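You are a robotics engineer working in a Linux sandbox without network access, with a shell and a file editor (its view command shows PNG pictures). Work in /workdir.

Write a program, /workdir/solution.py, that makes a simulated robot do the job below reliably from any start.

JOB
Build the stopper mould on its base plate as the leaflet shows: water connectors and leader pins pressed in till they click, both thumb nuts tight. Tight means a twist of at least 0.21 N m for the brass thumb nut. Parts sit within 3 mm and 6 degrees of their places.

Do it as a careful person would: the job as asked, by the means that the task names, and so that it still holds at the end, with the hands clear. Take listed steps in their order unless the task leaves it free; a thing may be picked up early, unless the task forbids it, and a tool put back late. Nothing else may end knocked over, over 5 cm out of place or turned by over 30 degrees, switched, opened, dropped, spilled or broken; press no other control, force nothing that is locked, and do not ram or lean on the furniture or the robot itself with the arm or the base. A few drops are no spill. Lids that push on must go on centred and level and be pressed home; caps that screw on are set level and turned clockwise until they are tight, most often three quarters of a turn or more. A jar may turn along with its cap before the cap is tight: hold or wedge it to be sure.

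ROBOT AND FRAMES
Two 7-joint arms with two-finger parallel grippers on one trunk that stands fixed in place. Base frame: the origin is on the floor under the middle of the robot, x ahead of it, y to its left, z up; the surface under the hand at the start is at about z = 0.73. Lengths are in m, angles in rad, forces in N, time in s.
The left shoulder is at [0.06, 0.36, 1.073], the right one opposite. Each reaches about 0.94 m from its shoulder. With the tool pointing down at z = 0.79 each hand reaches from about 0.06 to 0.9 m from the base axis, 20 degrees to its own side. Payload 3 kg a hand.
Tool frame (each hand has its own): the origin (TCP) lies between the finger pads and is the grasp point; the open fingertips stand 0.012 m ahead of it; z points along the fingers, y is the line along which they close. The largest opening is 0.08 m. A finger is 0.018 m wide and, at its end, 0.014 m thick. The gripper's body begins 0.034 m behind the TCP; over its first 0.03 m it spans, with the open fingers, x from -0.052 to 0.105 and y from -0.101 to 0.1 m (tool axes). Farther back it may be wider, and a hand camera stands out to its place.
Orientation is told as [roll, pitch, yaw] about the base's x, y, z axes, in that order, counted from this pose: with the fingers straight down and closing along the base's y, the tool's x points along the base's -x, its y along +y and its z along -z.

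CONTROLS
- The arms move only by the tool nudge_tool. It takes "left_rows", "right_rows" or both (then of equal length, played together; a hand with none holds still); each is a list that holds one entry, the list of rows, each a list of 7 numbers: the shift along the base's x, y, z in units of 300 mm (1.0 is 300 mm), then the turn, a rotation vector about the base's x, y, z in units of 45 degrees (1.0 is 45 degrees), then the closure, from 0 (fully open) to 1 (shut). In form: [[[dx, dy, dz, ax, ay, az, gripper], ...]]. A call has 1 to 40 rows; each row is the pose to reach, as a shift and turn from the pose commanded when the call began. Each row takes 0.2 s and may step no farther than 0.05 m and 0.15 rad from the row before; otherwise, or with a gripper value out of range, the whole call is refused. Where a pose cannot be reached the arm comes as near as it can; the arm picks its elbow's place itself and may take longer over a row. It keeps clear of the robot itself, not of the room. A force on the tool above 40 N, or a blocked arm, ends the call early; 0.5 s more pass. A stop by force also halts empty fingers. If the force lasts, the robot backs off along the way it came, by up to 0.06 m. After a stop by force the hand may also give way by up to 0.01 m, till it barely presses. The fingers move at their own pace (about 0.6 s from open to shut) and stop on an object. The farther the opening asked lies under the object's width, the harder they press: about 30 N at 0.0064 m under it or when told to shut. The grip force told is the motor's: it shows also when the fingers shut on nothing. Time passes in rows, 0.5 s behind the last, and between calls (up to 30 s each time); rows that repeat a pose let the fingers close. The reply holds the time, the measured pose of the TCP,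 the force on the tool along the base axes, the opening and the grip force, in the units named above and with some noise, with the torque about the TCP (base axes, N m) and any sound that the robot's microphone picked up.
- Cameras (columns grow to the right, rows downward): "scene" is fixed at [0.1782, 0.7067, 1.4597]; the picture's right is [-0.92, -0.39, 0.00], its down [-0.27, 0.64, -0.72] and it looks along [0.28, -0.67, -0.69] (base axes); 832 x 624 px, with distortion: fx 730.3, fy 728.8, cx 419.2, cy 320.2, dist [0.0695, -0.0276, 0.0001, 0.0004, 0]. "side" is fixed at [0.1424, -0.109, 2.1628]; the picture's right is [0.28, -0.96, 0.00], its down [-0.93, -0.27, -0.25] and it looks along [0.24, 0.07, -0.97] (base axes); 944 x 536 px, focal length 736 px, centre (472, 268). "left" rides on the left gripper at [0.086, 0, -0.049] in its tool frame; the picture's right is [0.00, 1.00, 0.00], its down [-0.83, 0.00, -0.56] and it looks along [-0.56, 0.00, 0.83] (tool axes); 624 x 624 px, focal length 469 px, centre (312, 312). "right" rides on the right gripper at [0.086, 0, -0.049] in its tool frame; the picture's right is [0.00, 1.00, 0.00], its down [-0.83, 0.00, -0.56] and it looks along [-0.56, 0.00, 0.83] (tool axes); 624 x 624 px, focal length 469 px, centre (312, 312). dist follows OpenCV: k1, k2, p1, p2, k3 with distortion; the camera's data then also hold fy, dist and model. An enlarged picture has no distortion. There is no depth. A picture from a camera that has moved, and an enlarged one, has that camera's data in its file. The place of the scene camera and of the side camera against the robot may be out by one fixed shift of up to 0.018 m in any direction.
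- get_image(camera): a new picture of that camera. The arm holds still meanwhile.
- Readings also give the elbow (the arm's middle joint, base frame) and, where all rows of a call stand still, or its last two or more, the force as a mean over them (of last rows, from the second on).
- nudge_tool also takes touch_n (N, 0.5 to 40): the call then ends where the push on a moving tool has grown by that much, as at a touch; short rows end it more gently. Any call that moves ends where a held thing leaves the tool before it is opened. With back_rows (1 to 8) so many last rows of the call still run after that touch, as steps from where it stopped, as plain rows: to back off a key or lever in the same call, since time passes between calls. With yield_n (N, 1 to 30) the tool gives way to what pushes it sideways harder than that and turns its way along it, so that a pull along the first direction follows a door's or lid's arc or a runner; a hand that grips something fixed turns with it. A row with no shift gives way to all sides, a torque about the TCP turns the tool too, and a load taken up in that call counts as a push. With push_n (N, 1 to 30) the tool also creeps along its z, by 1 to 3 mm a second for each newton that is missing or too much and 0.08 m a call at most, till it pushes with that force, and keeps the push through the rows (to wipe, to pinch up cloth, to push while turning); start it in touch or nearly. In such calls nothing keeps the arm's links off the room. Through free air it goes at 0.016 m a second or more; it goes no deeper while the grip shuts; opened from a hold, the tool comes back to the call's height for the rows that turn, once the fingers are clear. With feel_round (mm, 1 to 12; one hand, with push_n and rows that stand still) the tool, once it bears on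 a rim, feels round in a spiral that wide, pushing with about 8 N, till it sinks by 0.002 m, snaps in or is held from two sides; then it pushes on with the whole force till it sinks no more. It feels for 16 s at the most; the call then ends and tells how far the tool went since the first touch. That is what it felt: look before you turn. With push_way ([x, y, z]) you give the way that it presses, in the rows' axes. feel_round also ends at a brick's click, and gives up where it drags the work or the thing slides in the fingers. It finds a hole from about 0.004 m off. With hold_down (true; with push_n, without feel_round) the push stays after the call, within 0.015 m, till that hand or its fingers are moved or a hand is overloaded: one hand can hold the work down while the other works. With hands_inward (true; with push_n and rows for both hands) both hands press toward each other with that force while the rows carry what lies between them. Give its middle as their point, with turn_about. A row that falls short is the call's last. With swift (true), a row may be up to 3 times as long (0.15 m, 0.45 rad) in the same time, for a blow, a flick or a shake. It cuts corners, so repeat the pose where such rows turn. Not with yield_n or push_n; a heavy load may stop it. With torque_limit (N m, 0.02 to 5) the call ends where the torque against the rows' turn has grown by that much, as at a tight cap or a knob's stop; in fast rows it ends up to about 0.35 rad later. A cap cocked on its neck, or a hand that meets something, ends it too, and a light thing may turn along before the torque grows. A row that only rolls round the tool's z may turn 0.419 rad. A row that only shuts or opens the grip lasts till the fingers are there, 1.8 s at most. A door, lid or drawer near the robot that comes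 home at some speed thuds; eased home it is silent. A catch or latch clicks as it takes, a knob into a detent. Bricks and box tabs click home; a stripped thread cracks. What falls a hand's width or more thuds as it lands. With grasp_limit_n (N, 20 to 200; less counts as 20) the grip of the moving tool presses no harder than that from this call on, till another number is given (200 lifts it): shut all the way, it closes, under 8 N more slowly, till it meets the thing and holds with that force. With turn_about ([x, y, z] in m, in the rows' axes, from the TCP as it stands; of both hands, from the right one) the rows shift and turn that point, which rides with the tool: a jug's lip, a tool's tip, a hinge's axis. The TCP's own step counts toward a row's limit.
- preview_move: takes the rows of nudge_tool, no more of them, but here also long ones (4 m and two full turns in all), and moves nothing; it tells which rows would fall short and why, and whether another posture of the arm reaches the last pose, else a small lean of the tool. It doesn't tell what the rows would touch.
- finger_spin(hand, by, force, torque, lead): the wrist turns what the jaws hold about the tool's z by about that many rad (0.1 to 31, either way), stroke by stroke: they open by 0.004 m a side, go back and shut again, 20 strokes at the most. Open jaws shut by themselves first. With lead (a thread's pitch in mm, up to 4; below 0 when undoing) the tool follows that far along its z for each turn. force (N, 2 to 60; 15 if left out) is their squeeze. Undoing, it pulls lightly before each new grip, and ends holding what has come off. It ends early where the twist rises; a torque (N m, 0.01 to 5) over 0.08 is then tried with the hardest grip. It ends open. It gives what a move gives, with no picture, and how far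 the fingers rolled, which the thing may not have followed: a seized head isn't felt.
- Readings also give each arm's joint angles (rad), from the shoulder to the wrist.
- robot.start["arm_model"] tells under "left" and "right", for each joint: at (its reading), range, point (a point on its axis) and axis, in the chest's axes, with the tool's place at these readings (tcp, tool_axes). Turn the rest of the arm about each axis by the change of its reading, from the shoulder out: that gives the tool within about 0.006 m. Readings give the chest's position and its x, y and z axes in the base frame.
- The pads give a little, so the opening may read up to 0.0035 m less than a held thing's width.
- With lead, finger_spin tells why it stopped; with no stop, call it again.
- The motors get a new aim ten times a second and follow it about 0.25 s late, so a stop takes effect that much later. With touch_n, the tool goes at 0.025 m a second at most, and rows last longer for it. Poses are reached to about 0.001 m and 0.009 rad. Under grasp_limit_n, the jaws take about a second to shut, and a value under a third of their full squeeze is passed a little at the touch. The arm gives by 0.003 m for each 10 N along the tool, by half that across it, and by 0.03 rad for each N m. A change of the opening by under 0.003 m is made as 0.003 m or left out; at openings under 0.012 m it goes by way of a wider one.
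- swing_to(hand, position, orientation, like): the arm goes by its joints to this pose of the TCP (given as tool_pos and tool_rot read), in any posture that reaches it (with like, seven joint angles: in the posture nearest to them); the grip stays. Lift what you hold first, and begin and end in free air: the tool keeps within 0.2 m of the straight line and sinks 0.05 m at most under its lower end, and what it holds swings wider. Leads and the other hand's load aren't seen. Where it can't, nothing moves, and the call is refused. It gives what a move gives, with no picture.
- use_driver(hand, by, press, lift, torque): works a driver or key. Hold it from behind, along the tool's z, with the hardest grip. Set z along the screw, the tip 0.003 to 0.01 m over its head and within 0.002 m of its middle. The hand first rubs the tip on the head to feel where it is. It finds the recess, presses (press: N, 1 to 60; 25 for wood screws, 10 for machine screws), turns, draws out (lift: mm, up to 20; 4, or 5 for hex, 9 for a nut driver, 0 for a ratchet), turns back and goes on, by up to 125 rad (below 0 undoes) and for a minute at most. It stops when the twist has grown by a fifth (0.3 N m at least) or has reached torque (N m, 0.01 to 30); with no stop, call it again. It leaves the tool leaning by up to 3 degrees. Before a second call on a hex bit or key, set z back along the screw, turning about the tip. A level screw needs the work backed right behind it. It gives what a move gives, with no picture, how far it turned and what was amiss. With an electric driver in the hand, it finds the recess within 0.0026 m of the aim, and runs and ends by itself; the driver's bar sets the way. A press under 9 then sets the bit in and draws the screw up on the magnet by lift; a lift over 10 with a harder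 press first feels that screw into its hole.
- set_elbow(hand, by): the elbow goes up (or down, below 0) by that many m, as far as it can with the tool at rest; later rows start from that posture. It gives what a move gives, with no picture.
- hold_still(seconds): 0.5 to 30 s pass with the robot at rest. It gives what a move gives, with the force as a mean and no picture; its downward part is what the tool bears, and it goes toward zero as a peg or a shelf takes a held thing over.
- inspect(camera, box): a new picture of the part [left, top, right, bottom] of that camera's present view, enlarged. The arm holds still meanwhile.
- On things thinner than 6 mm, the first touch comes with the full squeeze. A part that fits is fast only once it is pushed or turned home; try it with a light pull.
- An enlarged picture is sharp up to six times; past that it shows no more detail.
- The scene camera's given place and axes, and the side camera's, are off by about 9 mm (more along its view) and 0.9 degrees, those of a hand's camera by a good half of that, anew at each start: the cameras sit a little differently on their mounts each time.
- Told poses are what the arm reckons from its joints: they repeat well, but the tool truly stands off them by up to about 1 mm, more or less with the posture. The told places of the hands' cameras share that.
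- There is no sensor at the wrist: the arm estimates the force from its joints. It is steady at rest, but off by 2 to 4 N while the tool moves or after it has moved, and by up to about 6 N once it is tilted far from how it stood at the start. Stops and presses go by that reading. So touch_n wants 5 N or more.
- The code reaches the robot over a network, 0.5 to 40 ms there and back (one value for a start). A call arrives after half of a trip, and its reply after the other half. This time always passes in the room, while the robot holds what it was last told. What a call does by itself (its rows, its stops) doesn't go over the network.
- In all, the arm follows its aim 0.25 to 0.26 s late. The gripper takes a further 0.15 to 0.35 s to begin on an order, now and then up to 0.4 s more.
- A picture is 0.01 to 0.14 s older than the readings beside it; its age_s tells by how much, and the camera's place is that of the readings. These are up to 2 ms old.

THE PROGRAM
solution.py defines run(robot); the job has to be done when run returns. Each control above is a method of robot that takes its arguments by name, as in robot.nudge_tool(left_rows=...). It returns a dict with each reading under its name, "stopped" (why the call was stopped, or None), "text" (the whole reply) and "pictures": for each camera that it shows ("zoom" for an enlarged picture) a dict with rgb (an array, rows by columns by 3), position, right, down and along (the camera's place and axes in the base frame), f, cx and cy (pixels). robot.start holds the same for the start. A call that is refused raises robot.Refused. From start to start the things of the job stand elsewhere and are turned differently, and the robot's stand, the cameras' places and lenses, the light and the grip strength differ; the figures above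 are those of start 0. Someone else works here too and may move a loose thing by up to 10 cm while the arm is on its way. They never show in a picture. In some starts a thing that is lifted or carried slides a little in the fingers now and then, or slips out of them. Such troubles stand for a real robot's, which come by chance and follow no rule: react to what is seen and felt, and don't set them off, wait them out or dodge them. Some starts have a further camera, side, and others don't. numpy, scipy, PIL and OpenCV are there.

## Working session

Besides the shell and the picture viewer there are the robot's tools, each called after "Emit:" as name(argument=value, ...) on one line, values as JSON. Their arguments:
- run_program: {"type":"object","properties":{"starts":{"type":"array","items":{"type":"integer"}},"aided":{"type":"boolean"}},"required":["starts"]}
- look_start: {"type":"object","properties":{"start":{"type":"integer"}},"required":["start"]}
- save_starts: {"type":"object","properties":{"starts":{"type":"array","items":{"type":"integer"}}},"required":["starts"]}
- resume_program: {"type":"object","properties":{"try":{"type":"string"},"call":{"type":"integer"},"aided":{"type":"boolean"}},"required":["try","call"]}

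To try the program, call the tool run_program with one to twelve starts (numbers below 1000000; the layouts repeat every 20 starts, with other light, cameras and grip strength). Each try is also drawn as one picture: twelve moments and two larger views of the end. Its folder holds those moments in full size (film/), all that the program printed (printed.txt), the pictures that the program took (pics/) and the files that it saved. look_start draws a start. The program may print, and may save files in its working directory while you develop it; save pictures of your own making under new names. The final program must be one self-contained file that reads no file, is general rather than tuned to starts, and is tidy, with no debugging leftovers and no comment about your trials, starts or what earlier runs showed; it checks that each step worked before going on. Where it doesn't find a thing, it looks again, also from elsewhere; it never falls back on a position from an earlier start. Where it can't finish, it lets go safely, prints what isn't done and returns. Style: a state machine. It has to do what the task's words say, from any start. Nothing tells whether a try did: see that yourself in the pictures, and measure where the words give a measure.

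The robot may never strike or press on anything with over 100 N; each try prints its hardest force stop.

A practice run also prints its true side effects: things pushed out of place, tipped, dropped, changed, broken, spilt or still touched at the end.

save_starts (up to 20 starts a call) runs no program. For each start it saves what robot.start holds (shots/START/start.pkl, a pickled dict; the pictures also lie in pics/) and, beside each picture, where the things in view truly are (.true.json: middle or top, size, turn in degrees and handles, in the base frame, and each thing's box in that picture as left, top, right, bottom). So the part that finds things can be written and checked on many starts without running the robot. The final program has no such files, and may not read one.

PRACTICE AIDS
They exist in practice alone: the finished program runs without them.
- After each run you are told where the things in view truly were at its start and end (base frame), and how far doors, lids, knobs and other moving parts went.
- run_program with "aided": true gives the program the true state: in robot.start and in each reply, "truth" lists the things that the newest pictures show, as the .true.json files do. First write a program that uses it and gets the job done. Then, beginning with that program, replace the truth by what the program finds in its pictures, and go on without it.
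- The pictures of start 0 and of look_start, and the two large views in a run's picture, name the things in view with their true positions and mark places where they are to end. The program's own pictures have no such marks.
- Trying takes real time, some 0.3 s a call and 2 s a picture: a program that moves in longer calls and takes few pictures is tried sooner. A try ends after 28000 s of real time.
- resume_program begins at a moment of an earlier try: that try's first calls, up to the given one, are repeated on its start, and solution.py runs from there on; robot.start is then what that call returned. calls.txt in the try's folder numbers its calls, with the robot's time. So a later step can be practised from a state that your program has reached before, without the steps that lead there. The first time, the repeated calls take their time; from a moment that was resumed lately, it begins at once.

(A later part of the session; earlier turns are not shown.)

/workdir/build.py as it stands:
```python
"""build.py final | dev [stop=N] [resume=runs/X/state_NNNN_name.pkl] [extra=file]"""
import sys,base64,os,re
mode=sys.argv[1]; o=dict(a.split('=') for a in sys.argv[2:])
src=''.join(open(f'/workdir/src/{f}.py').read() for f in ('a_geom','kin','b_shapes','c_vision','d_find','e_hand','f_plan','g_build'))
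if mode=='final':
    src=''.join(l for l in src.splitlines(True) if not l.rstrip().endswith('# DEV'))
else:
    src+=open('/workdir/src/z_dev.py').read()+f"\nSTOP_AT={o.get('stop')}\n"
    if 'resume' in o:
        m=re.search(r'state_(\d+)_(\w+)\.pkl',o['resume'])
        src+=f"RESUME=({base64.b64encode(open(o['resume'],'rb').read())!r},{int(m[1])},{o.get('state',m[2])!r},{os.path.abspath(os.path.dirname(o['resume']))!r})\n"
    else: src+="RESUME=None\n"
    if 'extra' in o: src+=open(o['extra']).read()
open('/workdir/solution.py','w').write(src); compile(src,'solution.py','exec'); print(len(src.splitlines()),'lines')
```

```bash
cd /workdir && cat src/d_find.py
```

```text
# ---------------------------------------------------------------- finding things

FAINT, PLAUSIBLE, SURE, CLEAR, BEYOND_DOUBT = 0.2, 0.4, 0.6, 0.7, 0.8
STRAY = 0.15


class Overview:
    """Several views of the bench, laid together as if seen from straight above.
    Things are looked for only so far as they may stray from an area, if one is given."""

    STEP = 1.5 * MM

    def __init__(self, views, level, area):
        eyes = np.array([view.eye[:2] for view in views])
        self.views, self.level, self.low = views, level, eyes.min(axis=0) - [0.15, 0.22]
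        self.size = tuple(np.ceil((eyes.max(axis=0) + [0.3, 0.22] - self.low) / self.STEP).astype(int))
        cells = np.dstack(np.meshgrid(*map(np.arange, self.size))) * self.STEP + self.low
        points = np.insert(cells, 2, level, axis=-1)
        self.within = ~self.cover([]) if area is None else cv2.distanceTransform(
            np.uint8(~self.cover([area])), cv2.DIST_L2, 3) < STRAY / self.STEP
        self.sheets = []
        for view in views:
            seen = view.shows(points[::4, ::4].reshape(-1, 3)).reshape(points[::4, ::4].shape[:2])
            seen = cv2.erode(cv2.resize(seen.astype(np.float32), self.size), np.ones((5, 5)))
            left, top, width, height = cv2.boundingRect(np.uint8(seen > 0))
            seen, pixels = seen[top:top + height, left:left + width], view.project(points[top:top + height, left:left + width])
            rgb, heeded = sample(cv2.GaussianBlur(view.rgb, (0, 0), 0.8), pixels), sample(view.heeded, pixels) * seen / 255
            edges = bearings(structure(rgb / view.white, 0.6), 3 * view.faint) * heeded[..., None]
            self.sheets.append((view, np.array([left, top]), np.dstack([edges, seen]).astype(np.float16), rgb))

    def layer(self, height, colour):
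        """Edge directions and one colour's presence at a height above the bench. Steel shows by its glints."""
        total = np.zeros((*self.size[::-1], 4), np.float32)
        for view, corner, edges, rgb in self.sheets:
            edges, ratio = np.float32(edges), 1 - height / (view.eye[2] - self.level)
            warp = np.c_[np.eye(2) * ratio, (view.eye[:2] - self.low) / self.STEP * (1 - ratio) + corner * ratio]
            glints = cv2.dilate(np.hypot(edges[..., 0], edges[..., 1]), np.ones((2, 2)))
            paint = glints if colour == "steel" else colour_match(colour, rgb / view.white, view.level) * edges[..., 2]
            total += cv2.warpAffine(np.dstack([edges, paint]).astype(np.float32), warp, self.size)
        return total[..., [0, 1, 3]] / np.maximum(total[..., 2:3], 1)

    def cover(self, polygons):
        """The cells that these polygons cover."""
        mask = np.zeros(self.size[::-1], np.uint8)
        for polygon in polygons:
            cv2.fillConvexPoly(mask, np.rint((polygon - self.low) / self.STEP).astype(np.int32), 1)
        return mask > 0

    def floors(self, known):
        """The heights at which a thing may rest, each with its free cells: the bench's, then the plates' and racks'."""
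        tops = np.array([thing.top - self.level for thing in known])
        flat = np.array([isinstance(thing.kind.shape, Block) for thing in known])
        found = [(0.0, self.within & ~self.cover(thing.footprint(2 * MM) for thing in known))]
        for height in np.unique(np.round(tops[flat], 3)):
            under, over = (itertools.compress(known, chosen)
                           for chosen in (flat & (np.abs(tops - height) < MM), tops > height + 3 * MM))
            found.append((height, self.cover(thing.footprint(8 * MM) for thing in under)
                          & ~self.cover(thing.footprint() for thing in over)))
        return [(height, free) for height, free in found if free.any()]

    def guesses(self, kind, attitude, floor, free):
        """The poses at which a resting thing's outline and colour suit the free cells, as (merit, pose)."""
        shape = kind.shape
        rest = shift(z=floor) @ shape.attitudes()[attitude]
        above = carry(inverse(rest), Z * 5.0)
        edges = shape.edges(above)
        points, tangents = carry(rest, edges[:, :3]), edges[:, 3:] @ rest[:3, :3].T
        if isinstance(shape, Turned) and attitude != "lying":
            radii = np.hypot(points[:, 0], points[:, 1])
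            plain = np.abs(points[:, 2] - points[radii > 0.9 * radii.max(), 2].max()) < 3 * MM
        else:
            plain = points[:, 2] > carry(rest, Z * shape.half)[2] - MM
        points, tangents = points[plain], tangents[plain]
        weights = rarity(tangents)[:, None] * (1 - tangents[:, 2:] ** 2)
        colour, low, high = kind.paint[0]
        skin = carry(rest, shape.skin(above, low * MM, high * MM))
        around = np.insert(trace(Thing(kind, rest).footprint(5 * MM), 2 * MM), 2, 0, axis=1)
        radius = np.linalg.norm(around, axis=1).max()
        reach = int(radius / self.STEP) + 3
        left, top, width, height = cv2.boundingRect(free.astype(np.uint8))
        layer = cv2.copyMakeBorder(self.layer(np.median(points[:, 2]), colour), *[reach] * 4, cv2.BORDER_CONSTANT)
        layer = layer[top:top + height + 2 * reach, left:left + width + 2 * reach]
        if isinstance(shape, Block):
            yaws = np.linspace(0, np.pi, int(np.pi * radius / (4 * MM)), endpoint=False)
        else:
            layer[..., 2] -= long_patches(layer[..., 2], int(1.3 * reach))
            yaws = np.linspace(0, 2 * np.pi, int(radius / MM), endpoint=False) if attitude == "lying" else [0.0]
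        best, best_yaw = np.full((height, width), -1, np.float32), np.zeros((height, width))
        correlate = correlator(layer)
        for yaw in yaws:
            template = np.zeros((2 * reach + 1, 2 * reach + 1, 3), np.float32)
            doubled = 2 * (np.arctan2(tangents[:, 1], tangents[:, 0]) + yaw)
            directions = np.c_[np.cos(doubled), np.sin(doubled), 0 * doubled] * weights
            for marks, values in ((points, directions), (skin, 0.5 * Z), (around, -0.6 * Z)):
                cells = np.rint(carry(spin(Z, yaw), marks) / self.STEP).astype(int) + reach
                np.add.at(template, (cells[:, 1], cells[:, 0]), values / max(len(marks), 1))
            merit = correlate(cv2.GaussianBlur(template, (0, 0), 0.7))[:height, :width]
            best_yaw[merit > best] = yaw
            best = np.maximum(best, merit)
        best[~free[top:top + height, left:left + width]] = -1
        peaks = np.argwhere((best == cv2.dilate(best, np.ones((9, 9)))) & (best > 0.12))
        return [(best[row, column], shift(*self.low + self.STEP * np.array([left + column, top + row]), self.level)
                 @ spin(Z, best_yaw[row, column]) @ rest) for row, column in sorted(peaks, key=lambda at: -best[*at])[:16]]

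    def leads(self, kind, known, upset):
        """Where a thing of this kind may be. An upset one may rest any way up, and on other things."""
        ways = itertools.product(kind.shape.attitudes() if upset else [kind.rests], self.floors(known)[:None if upset else 1])
        guesses = [guess for attitude, (floor, free) in ways for guess in self.guesses(kind, attitude, floor, free)]
        solids = [(thing.kind.shape, thing.frame) for thing in known]
        found = []
        for merit, frame in sorted(guesses, key=lambda guess: -guess[0])[:40]:
            lead = Thing(kind, frame)
            lead = settle(lead, self.views, others=solids_near(solids, lead.middle) if upset else ())
            found.append(Thing(kind, lead.frame, (lead.score + merit) / 2) if upset else lead)
            if not upset and len({tuple(each.middle.round(2)) for each in found if each.score > CLEAR}) > kind.count + 1:
                break
        return [lead for lead in found if lead.score > FAINT]


def correlator(image):
    """A function that correlates an image with a template, summed over the channels."""
    rows, columns = map(cv2.getOptimalDFTSize, image.shape[:2])

    def spectra(source):
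        return [cv2.dft(cv2.copyMakeBorder(plane, 0, rows - plane.shape[0], 0, columns - plane.shape[1], cv2.BORDER_CONSTANT),
                        nonzeroRows=len(plane)) for plane in cv2.split(source)]

    own = spectra(image)
    return lambda template: cv2.idft(sum(cv2.mulSpectrums(a, b, 0, conjB=True) for a, b in zip(own, spectra(template))),
                                     flags=cv2.DFT_SCALE | cv2.DFT_REAL_OUTPUT)


def solids_near(solids, point):
    """Those of some (shape, pose) that may hide a point from a camera above it."""
    return [(shape, frame) for shape, frame in solids
            if np.linalg.norm(carry(frame, Z * shape.half) - point) < np.linalg.norm(shape.half) + 0.08]


def long_patches(image, reach):
    """The part of an image's brightness that belongs to patches at least twice this long."""
    opened = []
    for angle in np.arange(8) * np.pi / 8:
        end = np.rint(reach * np.array([np.cos(angle), np.sin(angle)])).astype(int)
        kernel = cv2.line(np.zeros((2 * reach + 1,) * 2, np.uint8), reach - end, reach + end, 1)
        opened.append(cv2.morphologyEx(image, cv2.MORPH_OPEN, kernel))
    return np.max(opened, axis=0)


def nearest_views(views, point):
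    return sorted((view for view in views if view.shows(point[None])[0]),
                  key=lambda view: np.linalg.norm(view.eye - point))[:4]


def graded(kind, frame, views, others=()):
    """A thing, scored by how well its edges and its colours show. Each view may be a little off,
    and a glare may hide the colours in some."""
    shares, counts, paints = [], [], []
    for view in views:
        own = fit(kind.shape, frame, [view], freedoms([(X, 0.5 * MM), (Y, 0.5 * MM)]), 1.5 * MM, others)
        share, count = likeness(kind.shape, own, view, others)
        shares, counts = shares + [share], counts + [count]
        paints.append(paint_match(kind, own, view, others) if count else 0)
    if not any(counts):
        return Thing(kind, frame)
    paint = (np.average(paints, weights=counts) + max(paints)) / 2
    return Thing(kind, frame, np.average(shares, weights=counts) * np.clip(0.2 + 2 * paint, 0, 1))


def by_score(thing):
    return thing.score


def settle(thing, views, reach=5 * MM, others=()):
    """Shifts and turns a resting thing to suit the views, and scores it. One that lies is tried both ways round."""
    shape, views = thing.kind.shape, nearest_views(views, thing.middle)
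    ways = freedoms([(X, reach), (Y, reach)], [(Z, 0.15 if thing.has_heading else 0)])
    starts = [thing] + [thing.turned(rotation(Z * np.pi))] * int(thing.lies and not shape.reversible)
    return max((graded(thing.kind, fit(shape, start.frame, views, ways, reach, others, thing.middle), views, others)
                for start in starts), key=by_score)


def settle_around(thing, views, others):
    """The same for a thing that may have moved or rolled a little."""
    found = max((settle(thing, views, reach * MM, others) for reach in (4, 1.5)[:1 + thing.lies]), key=by_score)
    for angle in np.arange(6) * np.pi / 3:
        if found.score < CLEAR:
            start = Thing(thing.kind, shift(6 * MM * np.cos(angle), 6 * MM * np.sin(angle)) @ thing.frame)
            found = max(found, settle(start, views, 4 * MM, others), key=lambda option: option.score + 0.03 * (option is found))
    return max(found, settle(found, views, 2 * MM, others), key=by_score) if found.lies else found


def shows_bore(frame, view):
    """Whether the upper end of a standing connector is the one with the bore."""
    frames = np.array([shift(x, y) @ frame for x, y in itertools.product(np.linspace(-4, 4, 21) * MM, repeat=2)])
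    return any(support(CONNECTOR_BORE, frames[i], [view], 0.4 * MM)[0] > CLEAR
               for i in np.argsort(-promise(CONNECTOR_BORE, frames, [view], 0.2 * MM))[:8])


def faced(thing, views, others):
    """A part whose faces differ mainly by their holes, turned over if the face that shows is the other one."""
    def evidence(frame):
        share, count = support(shape, frame, views, 0.6 * MM, others)
        return (share - 0.3) * count

    shape, wrong = thing.kind.shape, False
    over = thing.frame @ shift(z=shape.height) @ spin(X, np.pi)
    if isinstance(shape, Block) and not shape.reversible:
        wrong = evidence(over) > evidence(thing.frame) + 5
    elif shape is CONNECTOR and not thing.lies and views:
        wrong = thing.stands != any(shows_bore(thing.frame if thing.stands else over, view) for view in views)
    return Thing(thing.kind, over, thing.score) if wrong else thing


def leaning_poses(thing, views, others, level):
    """Poses at which a thing may lean on something, from ever finer samples round the most promising ones."""
    shape = thing.kind.shape
    tilt = min(15 * MM / shape.half.max(), 0.3)
    spread = np.array([9 * MM] * 3 + [tilt, tilt, tilt * isinstance(shape, Block)])
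    samples = np.random.default_rng(0).normal(size=(4000, 6))
    samples[:20] = 0
    frames, corners = thing.frame[None], shape.corners(0)
    for fineness in (1, 0.4, 0.16, 0.07):
        twists, motions = samples * spread * fineness, np.tile(np.eye(4), (len(samples), 1, 1))
        motions[:, :3, :3] = Rotation.from_rotvec(twists[:, 3:]).as_matrix()
        motions[:, :3, 3] = twists[:, :3] + Z * shape.half - motions[:, :3, :3] @ (Z * shape.half)
        frames = frames[np.arange(len(samples)) % len(frames)] @ motions
        sunk = np.maximum(level - MM - frames[:, 2, 3] - (frames[:, 2, :3] @ corners.T).min(axis=1), 0)
        frames = frames[np.argsort(sunk / (10 * MM) - promise(shape, frames, views, (0.3 + 1.5 * fineness) * MM, others))[:20]]
    return frames[::4]


def tumbled(thing):
    """A thing in all the attitudes and headings in which it may rest at its spot."""
    shape = thing.kind.shape
    spot = shift(*thing.middle[:2], thing.bottom)
    starts = [Thing(thing.kind, spot @ rest) for rest in shape.attitudes().values()]
    return [start.turned(rotation(Z * yaw)) for start in starts for yaw in np.arange(8 if start.has_heading else 1) * np.pi / 8]


def unburied(thing, others):
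    """A tumbled thing, marked down as far as its pose would have it inside plates and racks."""
    points = carry(thing.frame, thing.kind.shape.surface())
    buried = sum(Thing(Kind("solid", shape), frame).encloses(points, -1.5 * MM).mean()
                 for shape, frame in others if isinstance(shape, Block) and thing.has_heading)
    return replace(thing, score=thing.score * max(1 - 2 * buried, 0))


def leaning(leads, views, others, level):
    """The thing that close views show near some leads, in whatever pose; or None."""
    kind, shape = leads[0].kind, leads[0].kind.shape
    ways = freedoms([(axis, 2 * MM) for axis in (X, Y, Z)], [(axis, 3 * MM / shape.half.max()) for axis in (X, Y, Z)])
    starts = [lead.turned(rotation(Z * half)) for lead in leads for half in (0, np.pi)[:1 + lead.lies]]
    frames = [frame for start in starts for frame in leaning_poses(start, views, others, level)]
    frames += [fit(shape, frame, views, ways, 3 * MM, others, Thing(kind, frame).middle) for frame in frames]
    options = []
    for frame in frames:
        shares, counts = np.transpose([likeness(shape, frame, view, others) for view in views])
        options.append(unburied(Thing(kind, frame, shares @ counts / (counts.sum() + 1)), others))
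    best = max((option for option in options if option.bottom > level - 2 * MM), key=by_score, default=None)
    return best and unburied(graded(kind, best.frame, views, others), others)


def locate(leads, views, others, level):
    """The thing that close views show at some leads. It may also lean on something that stands at this level."""
    def best_of(things):
        return max((unburied(thing, others) for thing in things), key=by_score)

    found = best_of(settle_around(lead, views, others) for lead in leads)
    if FAINT < found.score < BEYOND_DOUBT and found.kind.shape.half.max() < 0.03:
        other = best_of(settle(start, views, 4 * MM, others) for start in tumbled(found))
        if other.score > found.score + 0.03:
            found = best_of([settle_around(other, views, others)])
    elusive = found.lies and isinstance(found.kind.shape, Polished)
    if len(views) > 1 and (found.score < CLEAR or elusive) and (free := leaning(leads, views, others, level)):
        if elusive and PLAUSIBLE < free.score < CLEAR:
            free = max(free, leaning([free], views, others, level) or free, key=by_score)
        flat = free.straightened()
        flat = Thing(flat.kind, shift(z=level - flat.bottom) @ flat.frame)
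        found = max(found, best_of([settle(flat, views, 1.5 * MM, others)]), key=by_score)
        if free.score > found.score + (0.03 if elusive else 0.1):
            found = free
    return faced(found, views, others)


def find_in_fingers(shape, frame, tool, views, others):
    """The pose of a held part, or None. It may well have slid out along the fingers; other moves need more proof."""
    x, y, z = tool[:3, :3].T
    ways = freedoms([(x, MM), (y, MM), (z, MM)], [(x, 0.01), (y, 0.015), (z, 0.01)])
    marks = [shape, PIN_TIP] if shape is EJECTOR_PIN.shape else [shape]

    def merit(option, tolerance=0.4 * MM):
        (sideways, _, outward), angle = (inverse(tool) @ option @ inverse(frame) @ tool)[:3, 3], gap(option, frame)[1]
        return (np.mean([support(mark, option, views, tolerance, others)[0] for mark in marks])
                - 10 * abs(sideways) - max(2 * outward, -10 * outward) - 0.15 * angle - 0.5 * min(angle, 0.15))

    def likeliest(moves, count):
        starts = [tool @ shift(dx, 0, dz) @ spin(Y, swing) @ inverse(tool) @ frame for dx, dz, swing in moves]
        return sorted(starts, key=lambda option: -merit(option, 1.2 * MM))[:count]

    def fitted(start):
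        return fit(shape, start, views, ways, 3 * MM, others, tool[:3, 3])

    near = fitted(frame)
    widest = 32 if merit(near) > PLAUSIBLE else 64
    slid = likeliest(itertools.product([0], np.arange(-3, 17) * MM, [0]), 5)
    swung = likeliest(itertools.product(np.arange(-9, 10, 3) * MM, np.arange(-6, 13, 3) * MM,
                                        np.arange(-widest, widest + 1, 4) * DEG), 14)
    far = max([*map(fitted, slid + swung), *slid], key=merit)
    dev_view("held", views[0], [(shape, near)], f"near {merit(near):.2f} far {merit(far):.2f} {np.array(gap(far, frame)) / (MM, DEG)} shift {(near[:3, 3] - frame[:3, 3]) @ tool[:3, :3] * 1e3} turn {gap(near, frame)[1] / DEG:.1f}", others)  # DEV
    if merit(far) > max(merit(near) + 0.04, 0.75 * PLAUSIBLE):
        return far
    return near if merit(near) > FAINT else None


def relief(view, partner, level, solids):
    """Points on whatever else stands about, from two pictures taken a little apart."""
    def detail(source):
        grey = cv2.pyrDown(source.image.mean(axis=2))
        return grey - cv2.GaussianBlur(grey, (0, 0), 3)

    def lens(source):
        return np.array([[source.focal, 0, source.centre[0]], [0, source.focal, source.centre[1]], [0, 0, 2]]) / 2

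    def window(image):
        return cv2.blur(image, (7, 7))

    first, second = detail(view), detail(partner)
    between = inverse(partner.camera) @ view.camera
    step = 2 / (view.focal * np.linalg.norm(between[:3, 3]))
    nearness = np.arange(0.7, 7.5, step)
    energy = window(first * first)
    agreement = np.zeros((len(nearness), *first.shape), np.float32)
    for layer, value in zip(agreement, nearness):
        warp = lens(partner) @ (between[:3, :3] + value * np.outer(between[:3, 3], Z)) @ np.linalg.inv(lens(view))
        warped = cv2.warpPerspective(second, warp, first.shape[::-1], flags=cv2.WARP_INVERSE_MAP | cv2.INTER_LINEAR)
        layer[:] = 2 * window(first * warped) / (energy + window(warped * warped) + 2)
    best = np.array([row.argmax(axis=0) + 1 for row in agreement[1:-1].swapaxes(0, 1)])
    before, at, after = np.take_along_axis(agreement, best + np.array([-1, 0, 1])[:, None, None], 0)
    np.put_along_axis(agreement, np.clip(best + np.arange(-2, 3)[:, None, None], 0, len(nearness) - 1), -1, 0)
    rival = agreement.max(axis=0)
    fine = np.clip(0.5 * (before - after) / np.minimum(before - 2 * at + after, -1e-6), -0.5, 0.5)
    pixels = 2 * np.dstack(np.meshgrid(*map(np.arange, first.shape[::-1])))
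    rays = np.insert((pixels - view.centre) / view.focal, 2, 1, axis=-1)
    points = carry(view.camera, rays / (nearness[best] + fine * step)[..., None])
    smooth = np.abs(best - cv2.medianBlur(best.astype(np.uint8), 9)) <= 1
    sure = ((at > 0.75) & (at > rival + 0.12) & smooth & (points[..., 2] > level + 14 * MM)).astype(np.uint8)
    for known, margin in ((view.screens, MM), (solids, 12 * MM)):
        for shape, frame in known:
            cv2.fillConvexPoly(sure, np.rint(view.outline(shape, frame, margin) / 2).astype(np.int32), 0)
    _, patches, facts, _ = cv2.connectedComponentsWithStats(cv2.morphologyEx(sure, cv2.MORPH_OPEN, np.ones((3, 3))))
    return points[(patches > 0) & (facts[patches, cv2.CC_STAT_AREA] > 300)]
```

```bash
cd /workdir && cat stress.py; echo -----; cat stress_pins.py; echo ----; cat slips.py | head -40; python3 slips.py 2>&1 | tail -70
```

```text
_take, _dropped = Builder.take, set()
def take(self):
    nxt = _take(self)
    key = len(self.site.built)
    rng = np.random.default_rng([key, int(abs(self.site.base[0, 3]) * 1e7) % 10007])
    if nxt != self.choose and key not in _dropped and rng.random() < DROP:
        _dropped.add(key)
        hand = self.carrier
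        way = (self.site.base[:3, 3] - hand.aim[:3, 3]) * [1, 1, 0]
        if rng.random() > 0.15:
            self.park(self.other(hand))
            self.rise(hand, self.site.cruise(hand.aim, self.site.base, self.hang + 0.03))
            hand.glide(shift(*way * rng.uniform(0, 0.95)) @ hand.aim)
            hand.aim = hand.tool
        else:
            way = way * 0
        hand.opening = min(hand.width + 0.012, WIDEST)
        hand.glide(shift(*unit(way) * 0.05) @ hand.aim, stride=0.017, pause=1)
        raise Trouble(f"DROP {self.thing.kind.name} at {(hand.tool[:3, 3] - self.site.base[:3, 3]) * 1e3}")
    return nxt
Builder.take = take
DROP, ATTEMPTS = 0.3, 7
-----


_take, _dropped = Builder.take, set()
def take(self):
    nxt = _take(self)
    key = len(self.site.built)
    rng = np.random.default_rng([key, SEED, int(abs(self.site.base[0, 3]) * 1e7) % 10007])
    if nxt != self.choose and key not in _dropped and key in KEYS:
        _dropped.add(key)
        hand = self.carrier
        h = rng.choice([0.0, 0.05, 0.1, 0.13, 0.13])
        way = (self.site.base[:3, 3] - hand.aim[:3, 3]) * [1, 1, 0] * rng.uniform(0, 0.8) * (h > 0.12)
        if h:
            hand.move(shift(z=h) @ hand.aim)
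            hand.move(shift(*way) @ hand.aim)
        hand.grip(hand.width + 0.012)
        raise Trouble(f"DROP {self.thing.kind.name} from {h + 0.03:.2f} at {hand.tool[:2, 3] * 1e3}")
    return nxt
Builder.take = take
KEYS, SEED = (3, 4, 5), 1
----
import glob,re
for d in sorted(glob.glob('runs/02[6789]_*')+glob.glob('runs/03[2-9]_*')):
    try: L=open(d+'/log.txt').read().splitlines()
    except: continue
    kind=state=None; tg=None; out=[]
    for l in L:
        m=re.match(r'== #(\d+) take \d+ (.*) (\w+>\w+) aside=(\w+)',l)
        if m: kind=m[2]+('*' if m[4]=='True' else ''); state='take'
        m=re.match(r'  - #\d+ (\w+)',l)
        if m: state=m[1]
        if l.startswith('    #') and 'held thing left' in l:
            out.append(f"{kind}/{state}/{(float(re.search(r' z=([0-9.]+)',l)[1])-0.73)*1e3:.0f}")
    if out: print(d[5:],'; '.join(out))
026_start30 leader pin*/set_aside/53
026_start34 copper core/carry_over/206
027_start21 return spring/carry_over/266; blue clamp plate/carry_over/234
027_start23 red retainer plate/take/43; thumb nut/take/57
027_start25 copper core/carry_over/188
027_start26 ejector pin/take/116
027_start28 blue connector/hand_over/199; black ejector plate/carry_over/231
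027_start29 ejector pin/carry_over/254; red retainer plate/carry_over/217
027_start36 blue connector/insert/72; black ejector plate/carry_over/234; ejector pin/carry_over/130
028_start20 red connector*/set_aside/195
028_start31 blue clamp plate/carry_over/152
028_start37 red retainer plate/carry_over/211; return spring/take/57; return spring/finish/244
029_start40 red connector*/set_aside/159; ejector pin/carry_over/280; red retainer plate/carry_over/144
029_start41 return spring/take/50
029_start42 blue connector/carry_over/133; leader pin/carry_over/262
029_start46 ejector pin/carry_over/263
029_start49 blue clamp plate/take/41
032_start51 black ejector plate/insert/51; return spring/take/99; leader pin/hand_over/223; copper core/carry_over/229
032_start54 blue connector/take/43; ejector pin/take/116; ejector pin/carry_over/280; ejector pin*/set_aside/161
032_start55 blue connector/take/81; thumb nut/take/99
032_start56 thumb nut/take/60
032_start58 blue connector/carry_over/225; ejector pin/carry_over/289
032_start59 blue connector*/set_aside/45; black ejector plate/insert/86
033_start11 ejector pin/hand_over/197; leader pin*/set_aside/199; copper core/carry_over/228; thumb nut/take/228
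033_start13 ejector pin/carry_over/280; red retainer plate*/set_aside/198; return spring/carry_over/169
033_start14 ejector pin/take/244
033_start18 red retainer plate/take/35; red retainer plate/carry_over/54; riser block/carry_over/174
033_start6 ejector pin/set_aside/163; return spring/take/66
033_start9 red connector*/take/38
034_start60 blue connector*/take/36; red connector*/set_aside/198; ejector pin/recover/116; return spring/take/83; riser block/carry_over/247
034_start64 copper core/take/59
034_start66 blue connector/carry_over/239; riser block/take/78; riser block/carry_over/242; blue clamp plate/take/41
034_start68 red connector*/set_aside/210; ejector pin/carry_over/221; red retainer plate/take/45
```

```bash
cd /workdir && cp -r src src_v8 && sed -i 's/^DROP, ATTEMPTS = .*/DROP, ATTEMPTS = 0.3, 6/' stress.py && python3 build.py dev extra=stress.py && python3 -m py_compile solution.py
```

```text
2700 lines
```

Emit:
run_program(starts=[2,3,5,7,8,10,12,16], aided=true)

```text
start 2: the program ran to its end; ended at 1376 s after 897 calls; force stops 0; side effects: none; picture: runs/036_start2/film.png
truly, at the start (base frame, m): black ejector plate middle [0.405, 0.227, 0.737], turned -91.0 degrees; red retainer plate middle [0.399, 0.031, 0.735], turned -105.0 degrees; silver core plate middle [0.591, 0.253, 0.739], turned -94.0 degrees; blue clamp plate middle [0.772, 0.328, 0.735], turned 155.0 degrees; ejector pin middle [0.69, -0.167, 0.779], turned -90.0 degrees; copper core middle [0.696, -0.048, 0.747], turned -28.0 degrees; ejector pin middle [0.69, -0.212, 0.779], turned -90.0 degrees; copper core middle [0.765, -0.354, 0.747], turned -56.0 degrees; ejector pin middle [0.69, -0.257, 0.779], turned -90.0 degrees; copper core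 middle [0.423, -0.414, 0.747], turned 133.0 degrees; yellow return spring middle [0.517, -0.185, 0.742], turned 25.0 degrees; green riser block middle [0.511, 0.433, 0.755], turned 168.0 degrees; yellow return spring middle [0.468, -0.072, 0.742], turned -123.0 degrees; green riser block middle [0.509, 0.268, 0.755], turned 86.0 degrees; black leader pin middle [0.548, -0.359, 0.738], turned -11.0 degrees; brass thumb nut middle [0.641, -0.354, 0.744], turned 50.0 degrees
truly, at the end (base frame, m): black ejector plate middle [0.405, 0.227, 0.737], turned -91.0 degrees; red retainer plate middle [0.399, 0.031, 0.735], turned -105.0 degrees; silver core plate middle [0.591, 0.253, 0.739], turned -94.0 degrees; blue clamp plate middle [0.772, 0.328, 0.735], turned 155.0 degrees; ejector pin middle [0.69, -0.167, 0.779], turned -90.0 degrees; copper core middle [0.696, -0.048, 0.747], turned -28.0 degrees; ejector pin middle [0.69, -0.212, 0.779], turned -90.0 degrees; copper core middle [0.765, -0.354, 0.747], turned -56.0 degrees; ejector pin middle [0.69, -0.257, 0.779], turned -90.0 degrees; copper core middle [0.423, -0.414, 0.747], turned 133.0 degrees; yellow return spring middle [0.517, -0.185, 0.742], turned 25.0 degrees; green riser block middle [0.511, 0.433, 0.755], turned 168.0 degrees; yellow return spring middle [0.468, -0.072, 0.742], turned -123.0 degrees; green riser block middle [0.509, 0.268, 0.755], turned 86.0 degrees; black leader pin middle [0.548, -0.359, 0.738], turned -11.0 degrees; brass thumb nut middle [0.641, -0.354, 0.744], turned 50.0 degrees
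#126 take: DROP blue connector at [   0.45 -239.48   38.26]
#195 take: DROP red connector at [ -7.95  12.62 196.76]
#316 choose: no red connector is to be seen
#436 choose: no red connector is to be seen
#542 choose: no red connector is to be seen
#666 choose: no red connector is to be seen
#784 choose: no red connector is to be seen
#896 choose: no red connector is to be seen
#897 Not done: red connector, black ejector plate, ejector pin, ejector pin, ejector pin, red retainer plate, return spring, return spring, riser block, ri

start 3: the program ran to its end; ended at 2741 s after 1600 calls; force stops 0; side effects: none; picture: runs/036_start3/film.png
truly, at the start (base frame, m): black ejector plate middle [0.384, 0.329, 0.737], turned -92.0 degrees; red retainer plate middle [0.481, 0.297, 0.735], turned 105.0 degrees; silver core plate middle [0.576, 0.347, 0.739], turned -86.0 degrees; blue clamp plate middle [0.736, 0.406, 0.735], turned -93.0 degrees; ejector pin middle [0.64, -0.117, 0.779], turned -90.0 degrees; copper core middle [0.402, -0.049, 0.747], turned -162.0 degrees; ejector pin middle [0.64, -0.162, 0.779], turned -90.0 degrees; copper core middle [0.678, -0.232, 0.747], turned 46.0 degrees; ejector pin middle [0.64, -0.207, 0.779], turned -90.0 degrees; copper core middle [0.413, -0.124, 0.747], turned -166.0 degrees; yellow return spring middle [0.617, 0.165, 0.742], turned 94.0 degrees; green riser block middle [0.445, 0.456, 0.755], turned -108.0 degrees; yellow return spring middle [0.379, 0.004, 0.742], turned -170.0 degrees; green riser block middle [0.374, 0.127, 0.755], turned 6.0 degrees; black leader pin middle [0.362, -0.342, 0.738], turned -175.0 degrees; brass thumb nut middle [0.662, 0.065, 0.744], turned -167.0 degrees
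truly, at the end (base frame, m): black ejector plate middle [0.51, 0.06, 0.753], turned -90.0 degrees; red retainer plate middle [0.51, 0.06, 0.765], turned 90.0 degrees; silver core plate middle [0.51, 0.06, 0.805], turned -90.0 degrees; blue clamp plate middle [0.51, 0.06, 0.819], turned -90.0 degrees; ejector pin middle [0.51, 0.06, 0.798], turned -70.0 degrees; copper core middle [0.51, 0.033, 0.825], turned -112.0 degrees; ejector pin middle [0.51, 0.034, 0.798], turned -101.0 degrees; copper core middle [0.51, 0.06, 0.825], turned 137.0 degrees; ejector pin middle [0.51, 0.086, 0.798], turned -71.0 degrees; copper core middle [0.51, 0.086, 0.825], turned -137.0 degrees; yellow return spring middle [0.51, 0.11, 0.783], turned 38.0 degrees; green riser block middle [0.51, -0.026, 0.771], turned -90.0 degrees; yellow return spring middle [0.51, 0.01, 0.783], turned -71.0 degrees; green riser block middle [0.51, 0.146, 0.771], turned -90.0 degrees; black leader pin middle [0.51, 0.01, 0.821], turned 113.0 degrees; brass thumb nut middle [0.51, 0.146, 0.838], turned 124.0 degrees
#116 take: DROP blue connector at [  75.67 -399.07   30.26]
#136 take: the blue connector is not where it was
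#223 take: DROP red connector at [ -13.53 -349.37   28.56]
#341 take: DROP ejector pin at [  4.47  -7.57 272.66]
#490 take: DROP return spring at [  -0.73 -165.67  209.66]
#669 take: DROP leader pin at [ -60.43 -172.17  197.36]
#802 take: DROP blue clamp plate at [197.07 301.53 218.46]
#853 take: DROP thumb nut at [  0.07  27.13 213.76]
#872 lr:0.84 pr:0.82 tn:0.95
#895 lr:0.84 pr:0.82 tn:0.95
#955 lr:0.84 pr:0.82 tn:0.95
#984 choose: no thumb nut is to be seen
#1001 lr:0.84 pr:0.82
#1025 lr:0.84 pr:0.82
#1085 lr:0.84 pr:0.82
#1085 choose: no thumb nut is to be seen
#1101 lr:0.84 pr:0.82
#1125 lr:0.84 pr:0.82
#1184 lr:0.84 pr:0.82
#1184 choose: no thumb nut is to be seen
#1199 lr:0.84 pr:0.82
#1223 lr:0.84 pr:0.82
#1288 lr:0.84 pr:0.82
#1288 choose: no thumb nut is to be seen
#1297 lr:0.84 pr:0.82
#1314 lr:0.84 pr:0.82
#1378 lr:0.84 pr:0.82
#1378 choose: no thumb nut is to be seen
#1387 lr:0.84 pr:0.82
#1417 lr:0.84 pr:0.82
#1489 lr:0.84 pr:0.82
#1489 choose: no thumb nut is to be seen
#1505 lr:0.84 pr:0.82
#1529 lr:0.84 pr:0.82
#1599 lr:0.84 pr:0.82
#1599 choose: no thumb nut is to be seen
#1600 Not done: thumb nut

start 5: the program ran to its end; ended at 1022 s after 574 calls; force stops 0; side effects: none; picture: runs/036_start5/film.png
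truly, at the start (base frame, m): black ejector plate middle [0.461, 0.254, 0.737], turned -84.0 degrees; red retainer plate middle [0.75, 0.07, 0.735], turned 38.0 degrees; silver core plate middle [0.65, 0.324, 0.739], turned -90.0 degrees; blue clamp plate middle [0.732, 0.349, 0.735], turned -88.0 degrees; ejector pin middle [0.74, -0.117, 0.779], turned -90.0 degrees; copper core middle [0.435, -0.02, 0.747], turned -144.0 degrees; ejector pin middle [0.74, -0.162, 0.779], turned -90.0 degrees; copper core middle [0.455, 0.081, 0.747], turned 71.0 degrees; ejector pin middle [0.74, -0.207, 0.779], turned -90.0 degrees; copper core middle [0.512, -0.174, 0.747], turned 79.0 degrees; yellow return spring middle [0.697, -0.069, 0.742], turned -57.0 degrees; green riser block middle [0.552, 0.529, 0.755], turned 82.0 degrees; yellow return spring middle [0.48, -0.104, 0.742], turned 48.0 degrees; green riser block middle [0.52, 0.383, 0.755], turned 16.0 degrees; black leader pin middle [0.577, -0.334, 0.738], turned 150.0 degrees; brass thumb nut middle [0.563, -0.124, 0.744], turned -122.0 degrees
truly, at the end (base frame, m): black ejector plate middle [0.61, 0.06, 0.753], turned -90.0 degrees; red retainer plate middle [0.75, 0.07, 0.735], turned 38.0 degrees; silver core plate middle [0.65, 0.324, 0.739], turned -90.0 degrees; blue clamp plate middle [0.732, 0.349, 0.735], turned -88.0 degrees; ejector pin middle [0.587, -0.277, 0.774], turned -114.0 degrees; copper core middle [0.435, -0.02, 0.747], turned -144.0 degrees; ejector pin middle [0.603, -0.157, 0.774], turned -102.0 degrees; copper core middle [0.455, 0.081, 0.747], turned 71.0 degrees; ejector pin middle [0.639, 0.086, 0.764], turned -49.0 degrees; copper core middle [0.512, -0.174, 0.747], turned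 79.0 degrees; yellow return spring middle [0.697, -0.069, 0.742], turned -57.0 degrees; green riser block middle [0.552, 0.529, 0.755], turned 82.0 degrees; yellow return spring middle [0.48, -0.104, 0.742], turned 48.0 degrees; green riser block middle [0.52, 0.383, 0.755], turned 16.0 degrees; black leader pin middle [0.577, -0.334, 0.738], turned 150.0 degrees; brass thumb nut middle [0.563, -0.124, 0.744], turned -122.0 degrees
#124 take: the right hand does not hold the blue connector as it should
#258 check: the ejector pin is not at its place
#331 insert: the ejector pin does not go in
#384 insert: the ejector pin does not go in
#416 insert: the ejector pin does not go in
#475 insert: the ejector pin does not go in
#507 insert: the ejector pin does not go in
#566 insert: the ejector pin does not go in
#574 Not done: ejector pin, ejector pin, ejector pin, red retainer plate, return spring, return spring, riser block, riser block, silver core plate, leader

start 7: the program ran to its end; ended at 1952 s after 876 calls; force stops 0; side effects: none; picture: runs/036_start7/film.png
truly, at the start (base frame, m): black ejector plate middle [0.465, 0.219, 0.737], turned -95.0 degrees; red retainer plate middle [0.569, 0.237, 0.735], turned -102.0 degrees; silver core plate middle [0.753, 0.316, 0.739], turned -3.0 degrees; blue clamp plate middle [0.695, 0.471, 0.735], turned 170.0 degrees; ejector pin middle [0.74, -0.167, 0.779], turned -90.0 degrees; copper core middle [0.577, -0.189, 0.747], turned -115.0 degrees; ejector pin middle [0.74, -0.212, 0.779], turned -90.0 degrees; copper core middle [0.454, -0.107, 0.747], turned -48.0 degrees; ejector pin middle [0.74, -0.257, 0.779], turned -90.0 degrees; copper core middle [0.478, -0.263, 0.747],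 turned 120.0 degrees; yellow return spring middle [0.461, -0.043, 0.742], turned -142.0 degrees; green riser block middle [0.461, 0.342, 0.755], turned 110.0 degrees; yellow return spring middle [0.546, -0.25, 0.742], turned -40.0 degrees; green riser block middle [0.74, 0.015, 0.755], turned 153.0 degrees; black leader pin middle [0.63, -0.43, 0.738], turned 87.0 degrees; brass thumb nut middle [0.772, -0.382, 0.744], turned -7.0 degrees
truly, at the end (base frame, m): black ejector plate middle [0.61, 0.01, 0.753], turned -90.0 degrees; red retainer plate middle [0.61, 0.01, 0.765], turned -90.0 degrees; silver core plate middle [0.61, 0.01, 0.805], turned -90.0 degrees; blue clamp plate middle [0.61, 0.01, 0.819], turned 90.0 degrees; ejector pin middle [0.61, -0.016, 0.798], turned -90.0 degrees; copper core middle [0.61, 0.01, 0.825], turned -85.0 degrees; ejector pin middle [0.61, 0.036, 0.798], turned -51.0 degrees; copper core middle [0.61, 0.036, 0.825], turned -17.0 degrees; ejector pin middle [0.61, 0.01, 0.798], turned -50.0 degrees; copper core middle [0.61, -0.016, 0.825], turned 135.0 degrees; yellow return spring middle [0.61, 0.06, 0.783], turned -111.0 degrees; green riser block middle [0.61, -0.077, 0.771], turned 89.0 degrees; yellow return spring middle [0.61, -0.04, 0.783], turned 128.0 degrees; green riser block middle [0.61, 0.096, 0.771], turned 90.0 degrees; black leader pin middle [0.61, -0.04, 0.821], turned -90.0 degrees; brass thumb nut middle [0.61, 0.096, 0.838], turned 61.0 degrees
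#116 take: DROP blue connector at [ 32.04 -40.31 203.9 ]
#217 take: DROP red connector at [ -0.46  12.99 196.2 ]
#319 take: DROP black ejector plate at [-42.36  59.59 220.8 ]
#472 take: DROP return spring at [  0.44 -87.61 209.7 ]
#753 take: DROP thumb nut at [  79.04 -191.21  214.5 ]
#775 lr:0.81 pr:0.78 tn:0.95 tn:0.85
#812 take: DROP thumb nut at [ -7.76 -71.51 217.  ]
#837 lr:0.81 pr:0.78 tn:0.88
#876 The mould is built.

start 8: the program ran to its end; ended at 2036 s after 916 calls; force stops 0; side effects: none; picture: runs/036_start8/film.png
truly, at the start (base frame, m): black ejector plate middle [0.312, 0.23, 0.737], turned 92.0 degrees; red retainer plate middle [0.411, 0.298, 0.735], turned -88.0 degrees; silver core plate middle [0.524, 0.328, 0.739], turned -85.0 degrees; blue clamp plate middle [0.616, 0.287, 0.735], turned 88.0 degrees; ejector pin middle [0.59, -0.117, 0.779], turned -90.0 degrees; copper core middle [0.569, 0.101, 0.747], turned -108.0 degrees; ejector pin middle [0.59, -0.162, 0.779], turned -90.0 degrees; copper core middle [0.339, -0.058, 0.747], turned 146.0 degrees; ejector pin middle [0.59, -0.207, 0.779], turned -90.0 degrees; copper core middle [0.384, -0.117, 0.747], turned 123.0 degrees; yellow return spring middle [0.599, 0.023, 0.742], turned 55.0 degrees; green riser block middle [0.324, 0.424, 0.755], turned -157.0 degrees; yellow return spring middle [0.387, -0.212, 0.742], turned -86.0 degrees; green riser block middle [0.417, 0.42, 0.755], turned -170.0 degrees; black leader pin middle [0.452, -0.276, 0.738], turned -81.0 degrees; brass thumb nut middle [0.72, -0.154, 0.744], turned 137.0 degrees
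truly, at the end (base frame, m): black ejector plate middle [0.46, 0.06, 0.753], turned 90.0 degrees; red retainer plate middle [0.46, 0.06, 0.765], turned -90.0 degrees; silver core plate middle [0.46, 0.06, 0.805], turned -90.0 degrees; blue clamp plate middle [0.46, 0.06, 0.819], turned 90.0 degrees; ejector pin middle [0.461, 0.06, 0.798], turned -74.0 degrees; copper core middle [0.46, 0.034, 0.825], turned 24.0 degrees; ejector pin middle [0.46, 0.034, 0.798], turned -123.0 degrees; copper core middle [0.46, 0.086, 0.825], turned 176.0 degrees; ejector pin middle [0.46, 0.086, 0.798], turned -71.0 degrees; copper core middle [0.46, 0.06, 0.825], turned 112.0 degrees; yellow return spring middle [0.461, 0.11, 0.783], turned 25.0 degrees; green riser block middle [0.459, -0.026, 0.771], turned 90.0 degrees; yellow return spring middle [0.46, 0.01, 0.783], turned -56.0 degrees; green riser block middle [0.46, 0.146, 0.771], turned 87.0 degrees; black leader pin middle [0.46, 0.11, 0.821], turned 106.0 degrees; brass thumb nut middle [0.46, 0.146, 0.838], turned 167.0 degrees
#182 set_aside: the right arm's swing was cut short (stopped (right hand): the held thing left the tool; the commanded pose is now the measured one)
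#257 carry_over: the left hand does not hold the red connector as it should
#261 check: the red connector is not home, at 10 mm
#329 carry_over: the right arm's swing was cut short (stopped (right hand): the held thing left the tool; the commanded pose is now the measured one)
#391 take: DROP ejector pin at [  2.59   3.6  216.72]
#538 carry_over: the left hand was held up (stopped in row 4 (left hand): the held thing left the tool; the commanded pose is now the measured one)
#632 hand_over: the right hand was held up (stopped in row 4 (right hand): the held thing left the tool; the commanded pose is now the measured one)
#719 take: DROP copper core at [ 20.59   7.9  212.52]
#871 take: DROP thumb nut at [ -10.01 -193.3   217.72]
#888 lr:0.80 pr:0.77 tn:0.93
#916 The mould is built.

start 10: the program ran to its end; ended at 1163 s after 793 calls; force stops 0; side effects: none; picture: runs/036_start10/film.png
truly, at the start (base frame, m): black ejector plate middle [0.259, 0.19, 0.737], turned -91.0 degrees; red retainer plate middle [0.343, 0.252, 0.735], turned -91.0 degrees; silver core plate middle [0.467, 0.281, 0.739], turned -89.0 degrees; blue clamp plate middle [0.551, 0.283, 0.735], turned -84.0 degrees; ejector pin middle [0.54, -0.167, 0.779], turned -90.0 degrees; copper core middle [0.546, -0.357, 0.747], turned 124.0 degrees; ejector pin middle [0.54, -0.212, 0.779], turned -90.0 degrees; copper core middle [0.242, -0.14, 0.747], turned 53.0 degrees; ejector pin middle [0.54, -0.257, 0.779], turned -90.0 degrees; copper core middle [0.328, -0.205, 0.747], turned -69.0 degrees; yellow return spring middle [0.237, 0.025, 0.742], turned -26.0 degrees; green riser block middle [0.233, 0.301, 0.755], turned -68.0 degrees; yellow return spring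 middle [0.289, -0.041, 0.742], turned -155.0 degrees; green riser block middle [0.353, 0.383, 0.755], turned -101.0 degrees; black leader pin middle [0.429, -0.228, 0.738], turned 76.0 degrees; brass thumb nut middle [0.339, -0.266, 0.744], turned -124.0 degrees
truly, at the end (base frame, m): black ejector plate middle [0.41, 0.01, 0.753], turned 90.0 degrees; red retainer plate middle [0.41, 0.01, 0.765], turned -90.0 degrees; silver core plate middle [0.467, 0.281, 0.739], turned -89.0 degrees; blue clamp plate middle [0.551, 0.283, 0.735], turned -84.0 degrees; ejector pin middle [0.41, 0.01, 0.798], turned -71.0 degrees; copper core middle [0.546, -0.357, 0.747], turned 124.0 degrees; ejector pin middle [0.41, 0.036, 0.798], turned -70.0 degrees; copper core middle [0.242, -0.14, 0.747], turned 53.0 degrees; ejector pin middle [0.41, -0.016, 0.798], turned -50.0 degrees; copper core middle [0.328, -0.205, 0.747], turned -69.0 degrees; yellow return spring middle [0.171, 0.064, 0.058], turned 130.0 degrees; green riser block middle [0.233, 0.301, 0.755], turned -68.0 degrees; yellow return spring middle [0.41, 0.06, 0.783], turned -105.0 degrees; green riser block middle [0.353, 0.383, 0.755], turned -101.0 degrees; black leader pin middle [0.429, -0.228, 0.738], turned 76.0 degrees; brass thumb nut middle [0.339, -0.266, 0.744], turned -124.0 degrees
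#157 take: DROP red connector at [ 32.63 -29.66 221.42]
#264 take: DROP black ejector plate at [-12.17  14.44 221.52]
#325 take: DROP ejector pin at [ 129.93 -222.26  101.12]
#428 take: DROP return spring at [  0.33 -51.76 210.12]
#497 choose: no return spring is to be seen
#556 choose: no return spring is to be seen
#615 choose: no return spring is to be seen
#674 choose: no return spring is to be seen
#733 choose: no return spring is to be seen
#792 choose: no return spring is to be seen
#793 Not done: return spring, riser block, riser block, silver core plate, leader pin, leader pin, copper core, copper core, copper core, blue clamp plate,

start 12: the program ran to its end; ended at 1056 s after 739 calls; force stops 0; side effects: md water red on the floor; picture: runs/036_start12/film.png
truly, at the start (base frame, m): black ejector plate middle [0.375, 0.23, 0.737], turned -60.0 degrees; red retainer plate middle [0.441, 0.417, 0.735], turned 135.0 degrees; silver core plate middle [0.568, 0.364, 0.739], turned -90.0 degrees; blue clamp plate middle [0.666, 0.269, 0.735], turned -94.0 degrees; ejector pin middle [0.64, -0.167, 0.779], turned -90.0 degrees; copper core middle [0.601, -0.032, 0.747], turned 73.0 degrees; ejector pin middle [0.64, -0.212, 0.779], turned -90.0 degrees; copper core middle [0.528, -0.213, 0.747], turned -114.0 degrees; ejector pin middle [0.64, -0.257, 0.779], turned -90.0 degrees; copper core middle [0.441, -0.273, 0.747], turned 20.0 degrees; yellow return spring middle [0.366, -0.069, 0.742], turned -110.0 degrees; green riser block middle [0.327, 0.366, 0.755], turned 149.0 degrees; yellow return spring middle [0.654, -0.09, 0.742], turned -117.0 degrees; green riser block middle [0.624, 0.117, 0.755], turned 1.0 degrees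; black leader pin middle [0.415, -0.378, 0.738], turned -40.0 degrees; brass thumb nut middle [0.666, -0.333, 0.744], turned -7.0 degrees
truly, at the end (base frame, m): black ejector plate middle [0.375, 0.23, 0.737], turned -60.0 degrees; red retainer plate middle [0.441, 0.417, 0.735], turned 135.0 degrees; silver core plate middle [0.568, 0.364, 0.739], turned -90.0 degrees; blue clamp plate middle [0.666, 0.269, 0.735], turned -94.0 degrees; ejector pin middle [0.64, -0.167, 0.779], turned -90.0 degrees; copper core middle [0.601, -0.032, 0.747], turned 73.0 degrees; ejector pin middle [0.64, -0.212, 0.779], turned -90.0 degrees; copper core middle [0.528, -0.213, 0.747], turned -114.0 degrees; ejector pin middle [0.64, -0.257, 0.779], turned -90.0 degrees; copper core middle [0.441, -0.273, 0.747], turned 20.0 degrees; yellow return spring middle [0.366, -0.069, 0.742], turned -110.0 degrees; green riser block middle [0.327, 0.366, 0.755], turned 149.0 degrees; yellow return spring middle [0.654, -0.09, 0.742], turned -117.0 degrees; green riser block middle [0.624, 0.117, 0.755], turned 1.0 degrees; black leader pin middle [0.415, -0.378, 0.738], turned -40.0 degrees; brass thumb nut middle [0.666, -0.333, 0.744], turned -7.0 degrees
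#155 take: DROP red connector at [ -66.66 -205.65  195.99]
#261 choose: no red connector is to be seen
#358 choose: no red connector is to be seen
#448 choose: no red connector is to be seen
#552 choose: no red connector is to be seen
#648 choose: no red connector is to be seen
#738 choose: no red connector is to be seen
#739 Not done: red connector, black ejector plate, ejector pin, ejector pin, ejector pin, red retainer plate, return spring, return spring, riser block, ri

start 16: the program ran to its end; ended at 1754 s after 778 calls; force stops 0; side effects: none; picture: runs/036_start16/film.png
truly, at the start (base frame, m): black ejector plate middle [0.242, 0.183, 0.737], turned -77.0 degrees; red retainer plate middle [0.378, 0.294, 0.735], turned -95.0 degrees; silver core plate middle [0.482, 0.363, 0.739], turned -75.0 degrees; blue clamp plate middle [0.569, 0.12, 0.735], turned -91.0 degrees; ejector pin middle [0.54, -0.117, 0.779], turned -90.0 degrees; copper core middle [0.412, -0.402, 0.747], turned -1.0 degrees; ejector pin middle [0.54, -0.162, 0.779], turned -90.0 degrees; copper core middle [0.347, -0.18, 0.747], turned 173.0 degrees; ejector pin middle [0.54, -0.207, 0.779], turned -90.0 degrees; copper core middle [0.295, -0.066, 0.747], turned -166.0 degrees; yellow return spring middle [0.365, -0.257, 0.742], turned -101.0 degrees; green riser block middle [0.258, 0.403, 0.755], turned 1.0 degrees; yellow return spring middle [0.497, 0.043, 0.742], turned 151.0 degrees; green riser block middle [0.392, 0.421, 0.755], turned -1.0 degrees; black leader pin middle [0.308, 0.013, 0.738], turned 88.0 degrees; brass thumb nut middle [0.22, 0.006, 0.744], turned -32.0 degrees
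truly, at the end (base frame, m): black ejector plate middle [0.41, 0.06, 0.753], turned -90.0 degrees; red retainer plate middle [0.41, 0.06, 0.765], turned -90.0 degrees; silver core plate middle [0.41, 0.06, 0.805], turned -90.0 degrees; blue clamp plate middle [0.41, 0.06, 0.819], turned -90.0 degrees; ejector pin middle [0.41, 0.06, 0.798], turned -70.0 degrees; copper core middle [0.41, 0.086, 0.825], turned 9.0 degrees; ejector pin middle [0.41, 0.034, 0.798], turned -13.0 degrees; copper core middle [0.41, 0.034, 0.825], turned -1.0 degrees; ejector pin middle [0.41, 0.086, 0.798], turned -51.0 degrees; copper core middle [0.411, 0.06, 0.825], turned -136.0 degrees; yellow return spring middle [0.41, 0.01, 0.783], turned -71.0 degrees; green riser block middle [0.41, -0.026, 0.771], turned -90.0 degrees; yellow return spring middle [0.41, 0.11, 0.783], turned 102.0 degrees; green riser block middle [0.41, 0.146, 0.771], turned -90.0 degrees; black leader pin middle [0.41, 0.01, 0.821], turned 50.0 degrees; brass thumb nut middle [0.41, -0.026, 0.838], turned -8.0 degrees
#153 take: DROP red connector at [ 79.28 -60.94 198.39]
#257 take: DROP ejector pin at [ 35.38 -61.24 264.49]
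#558 take: DROP copper core at [ -0.12 -87.74 211.39]
#731 take: DROP thumb nut at [  -0.02 -167.04  216.99]
#747 lr:0.83 pr:0.82 tn:0.95
#778 The mould is built.
```

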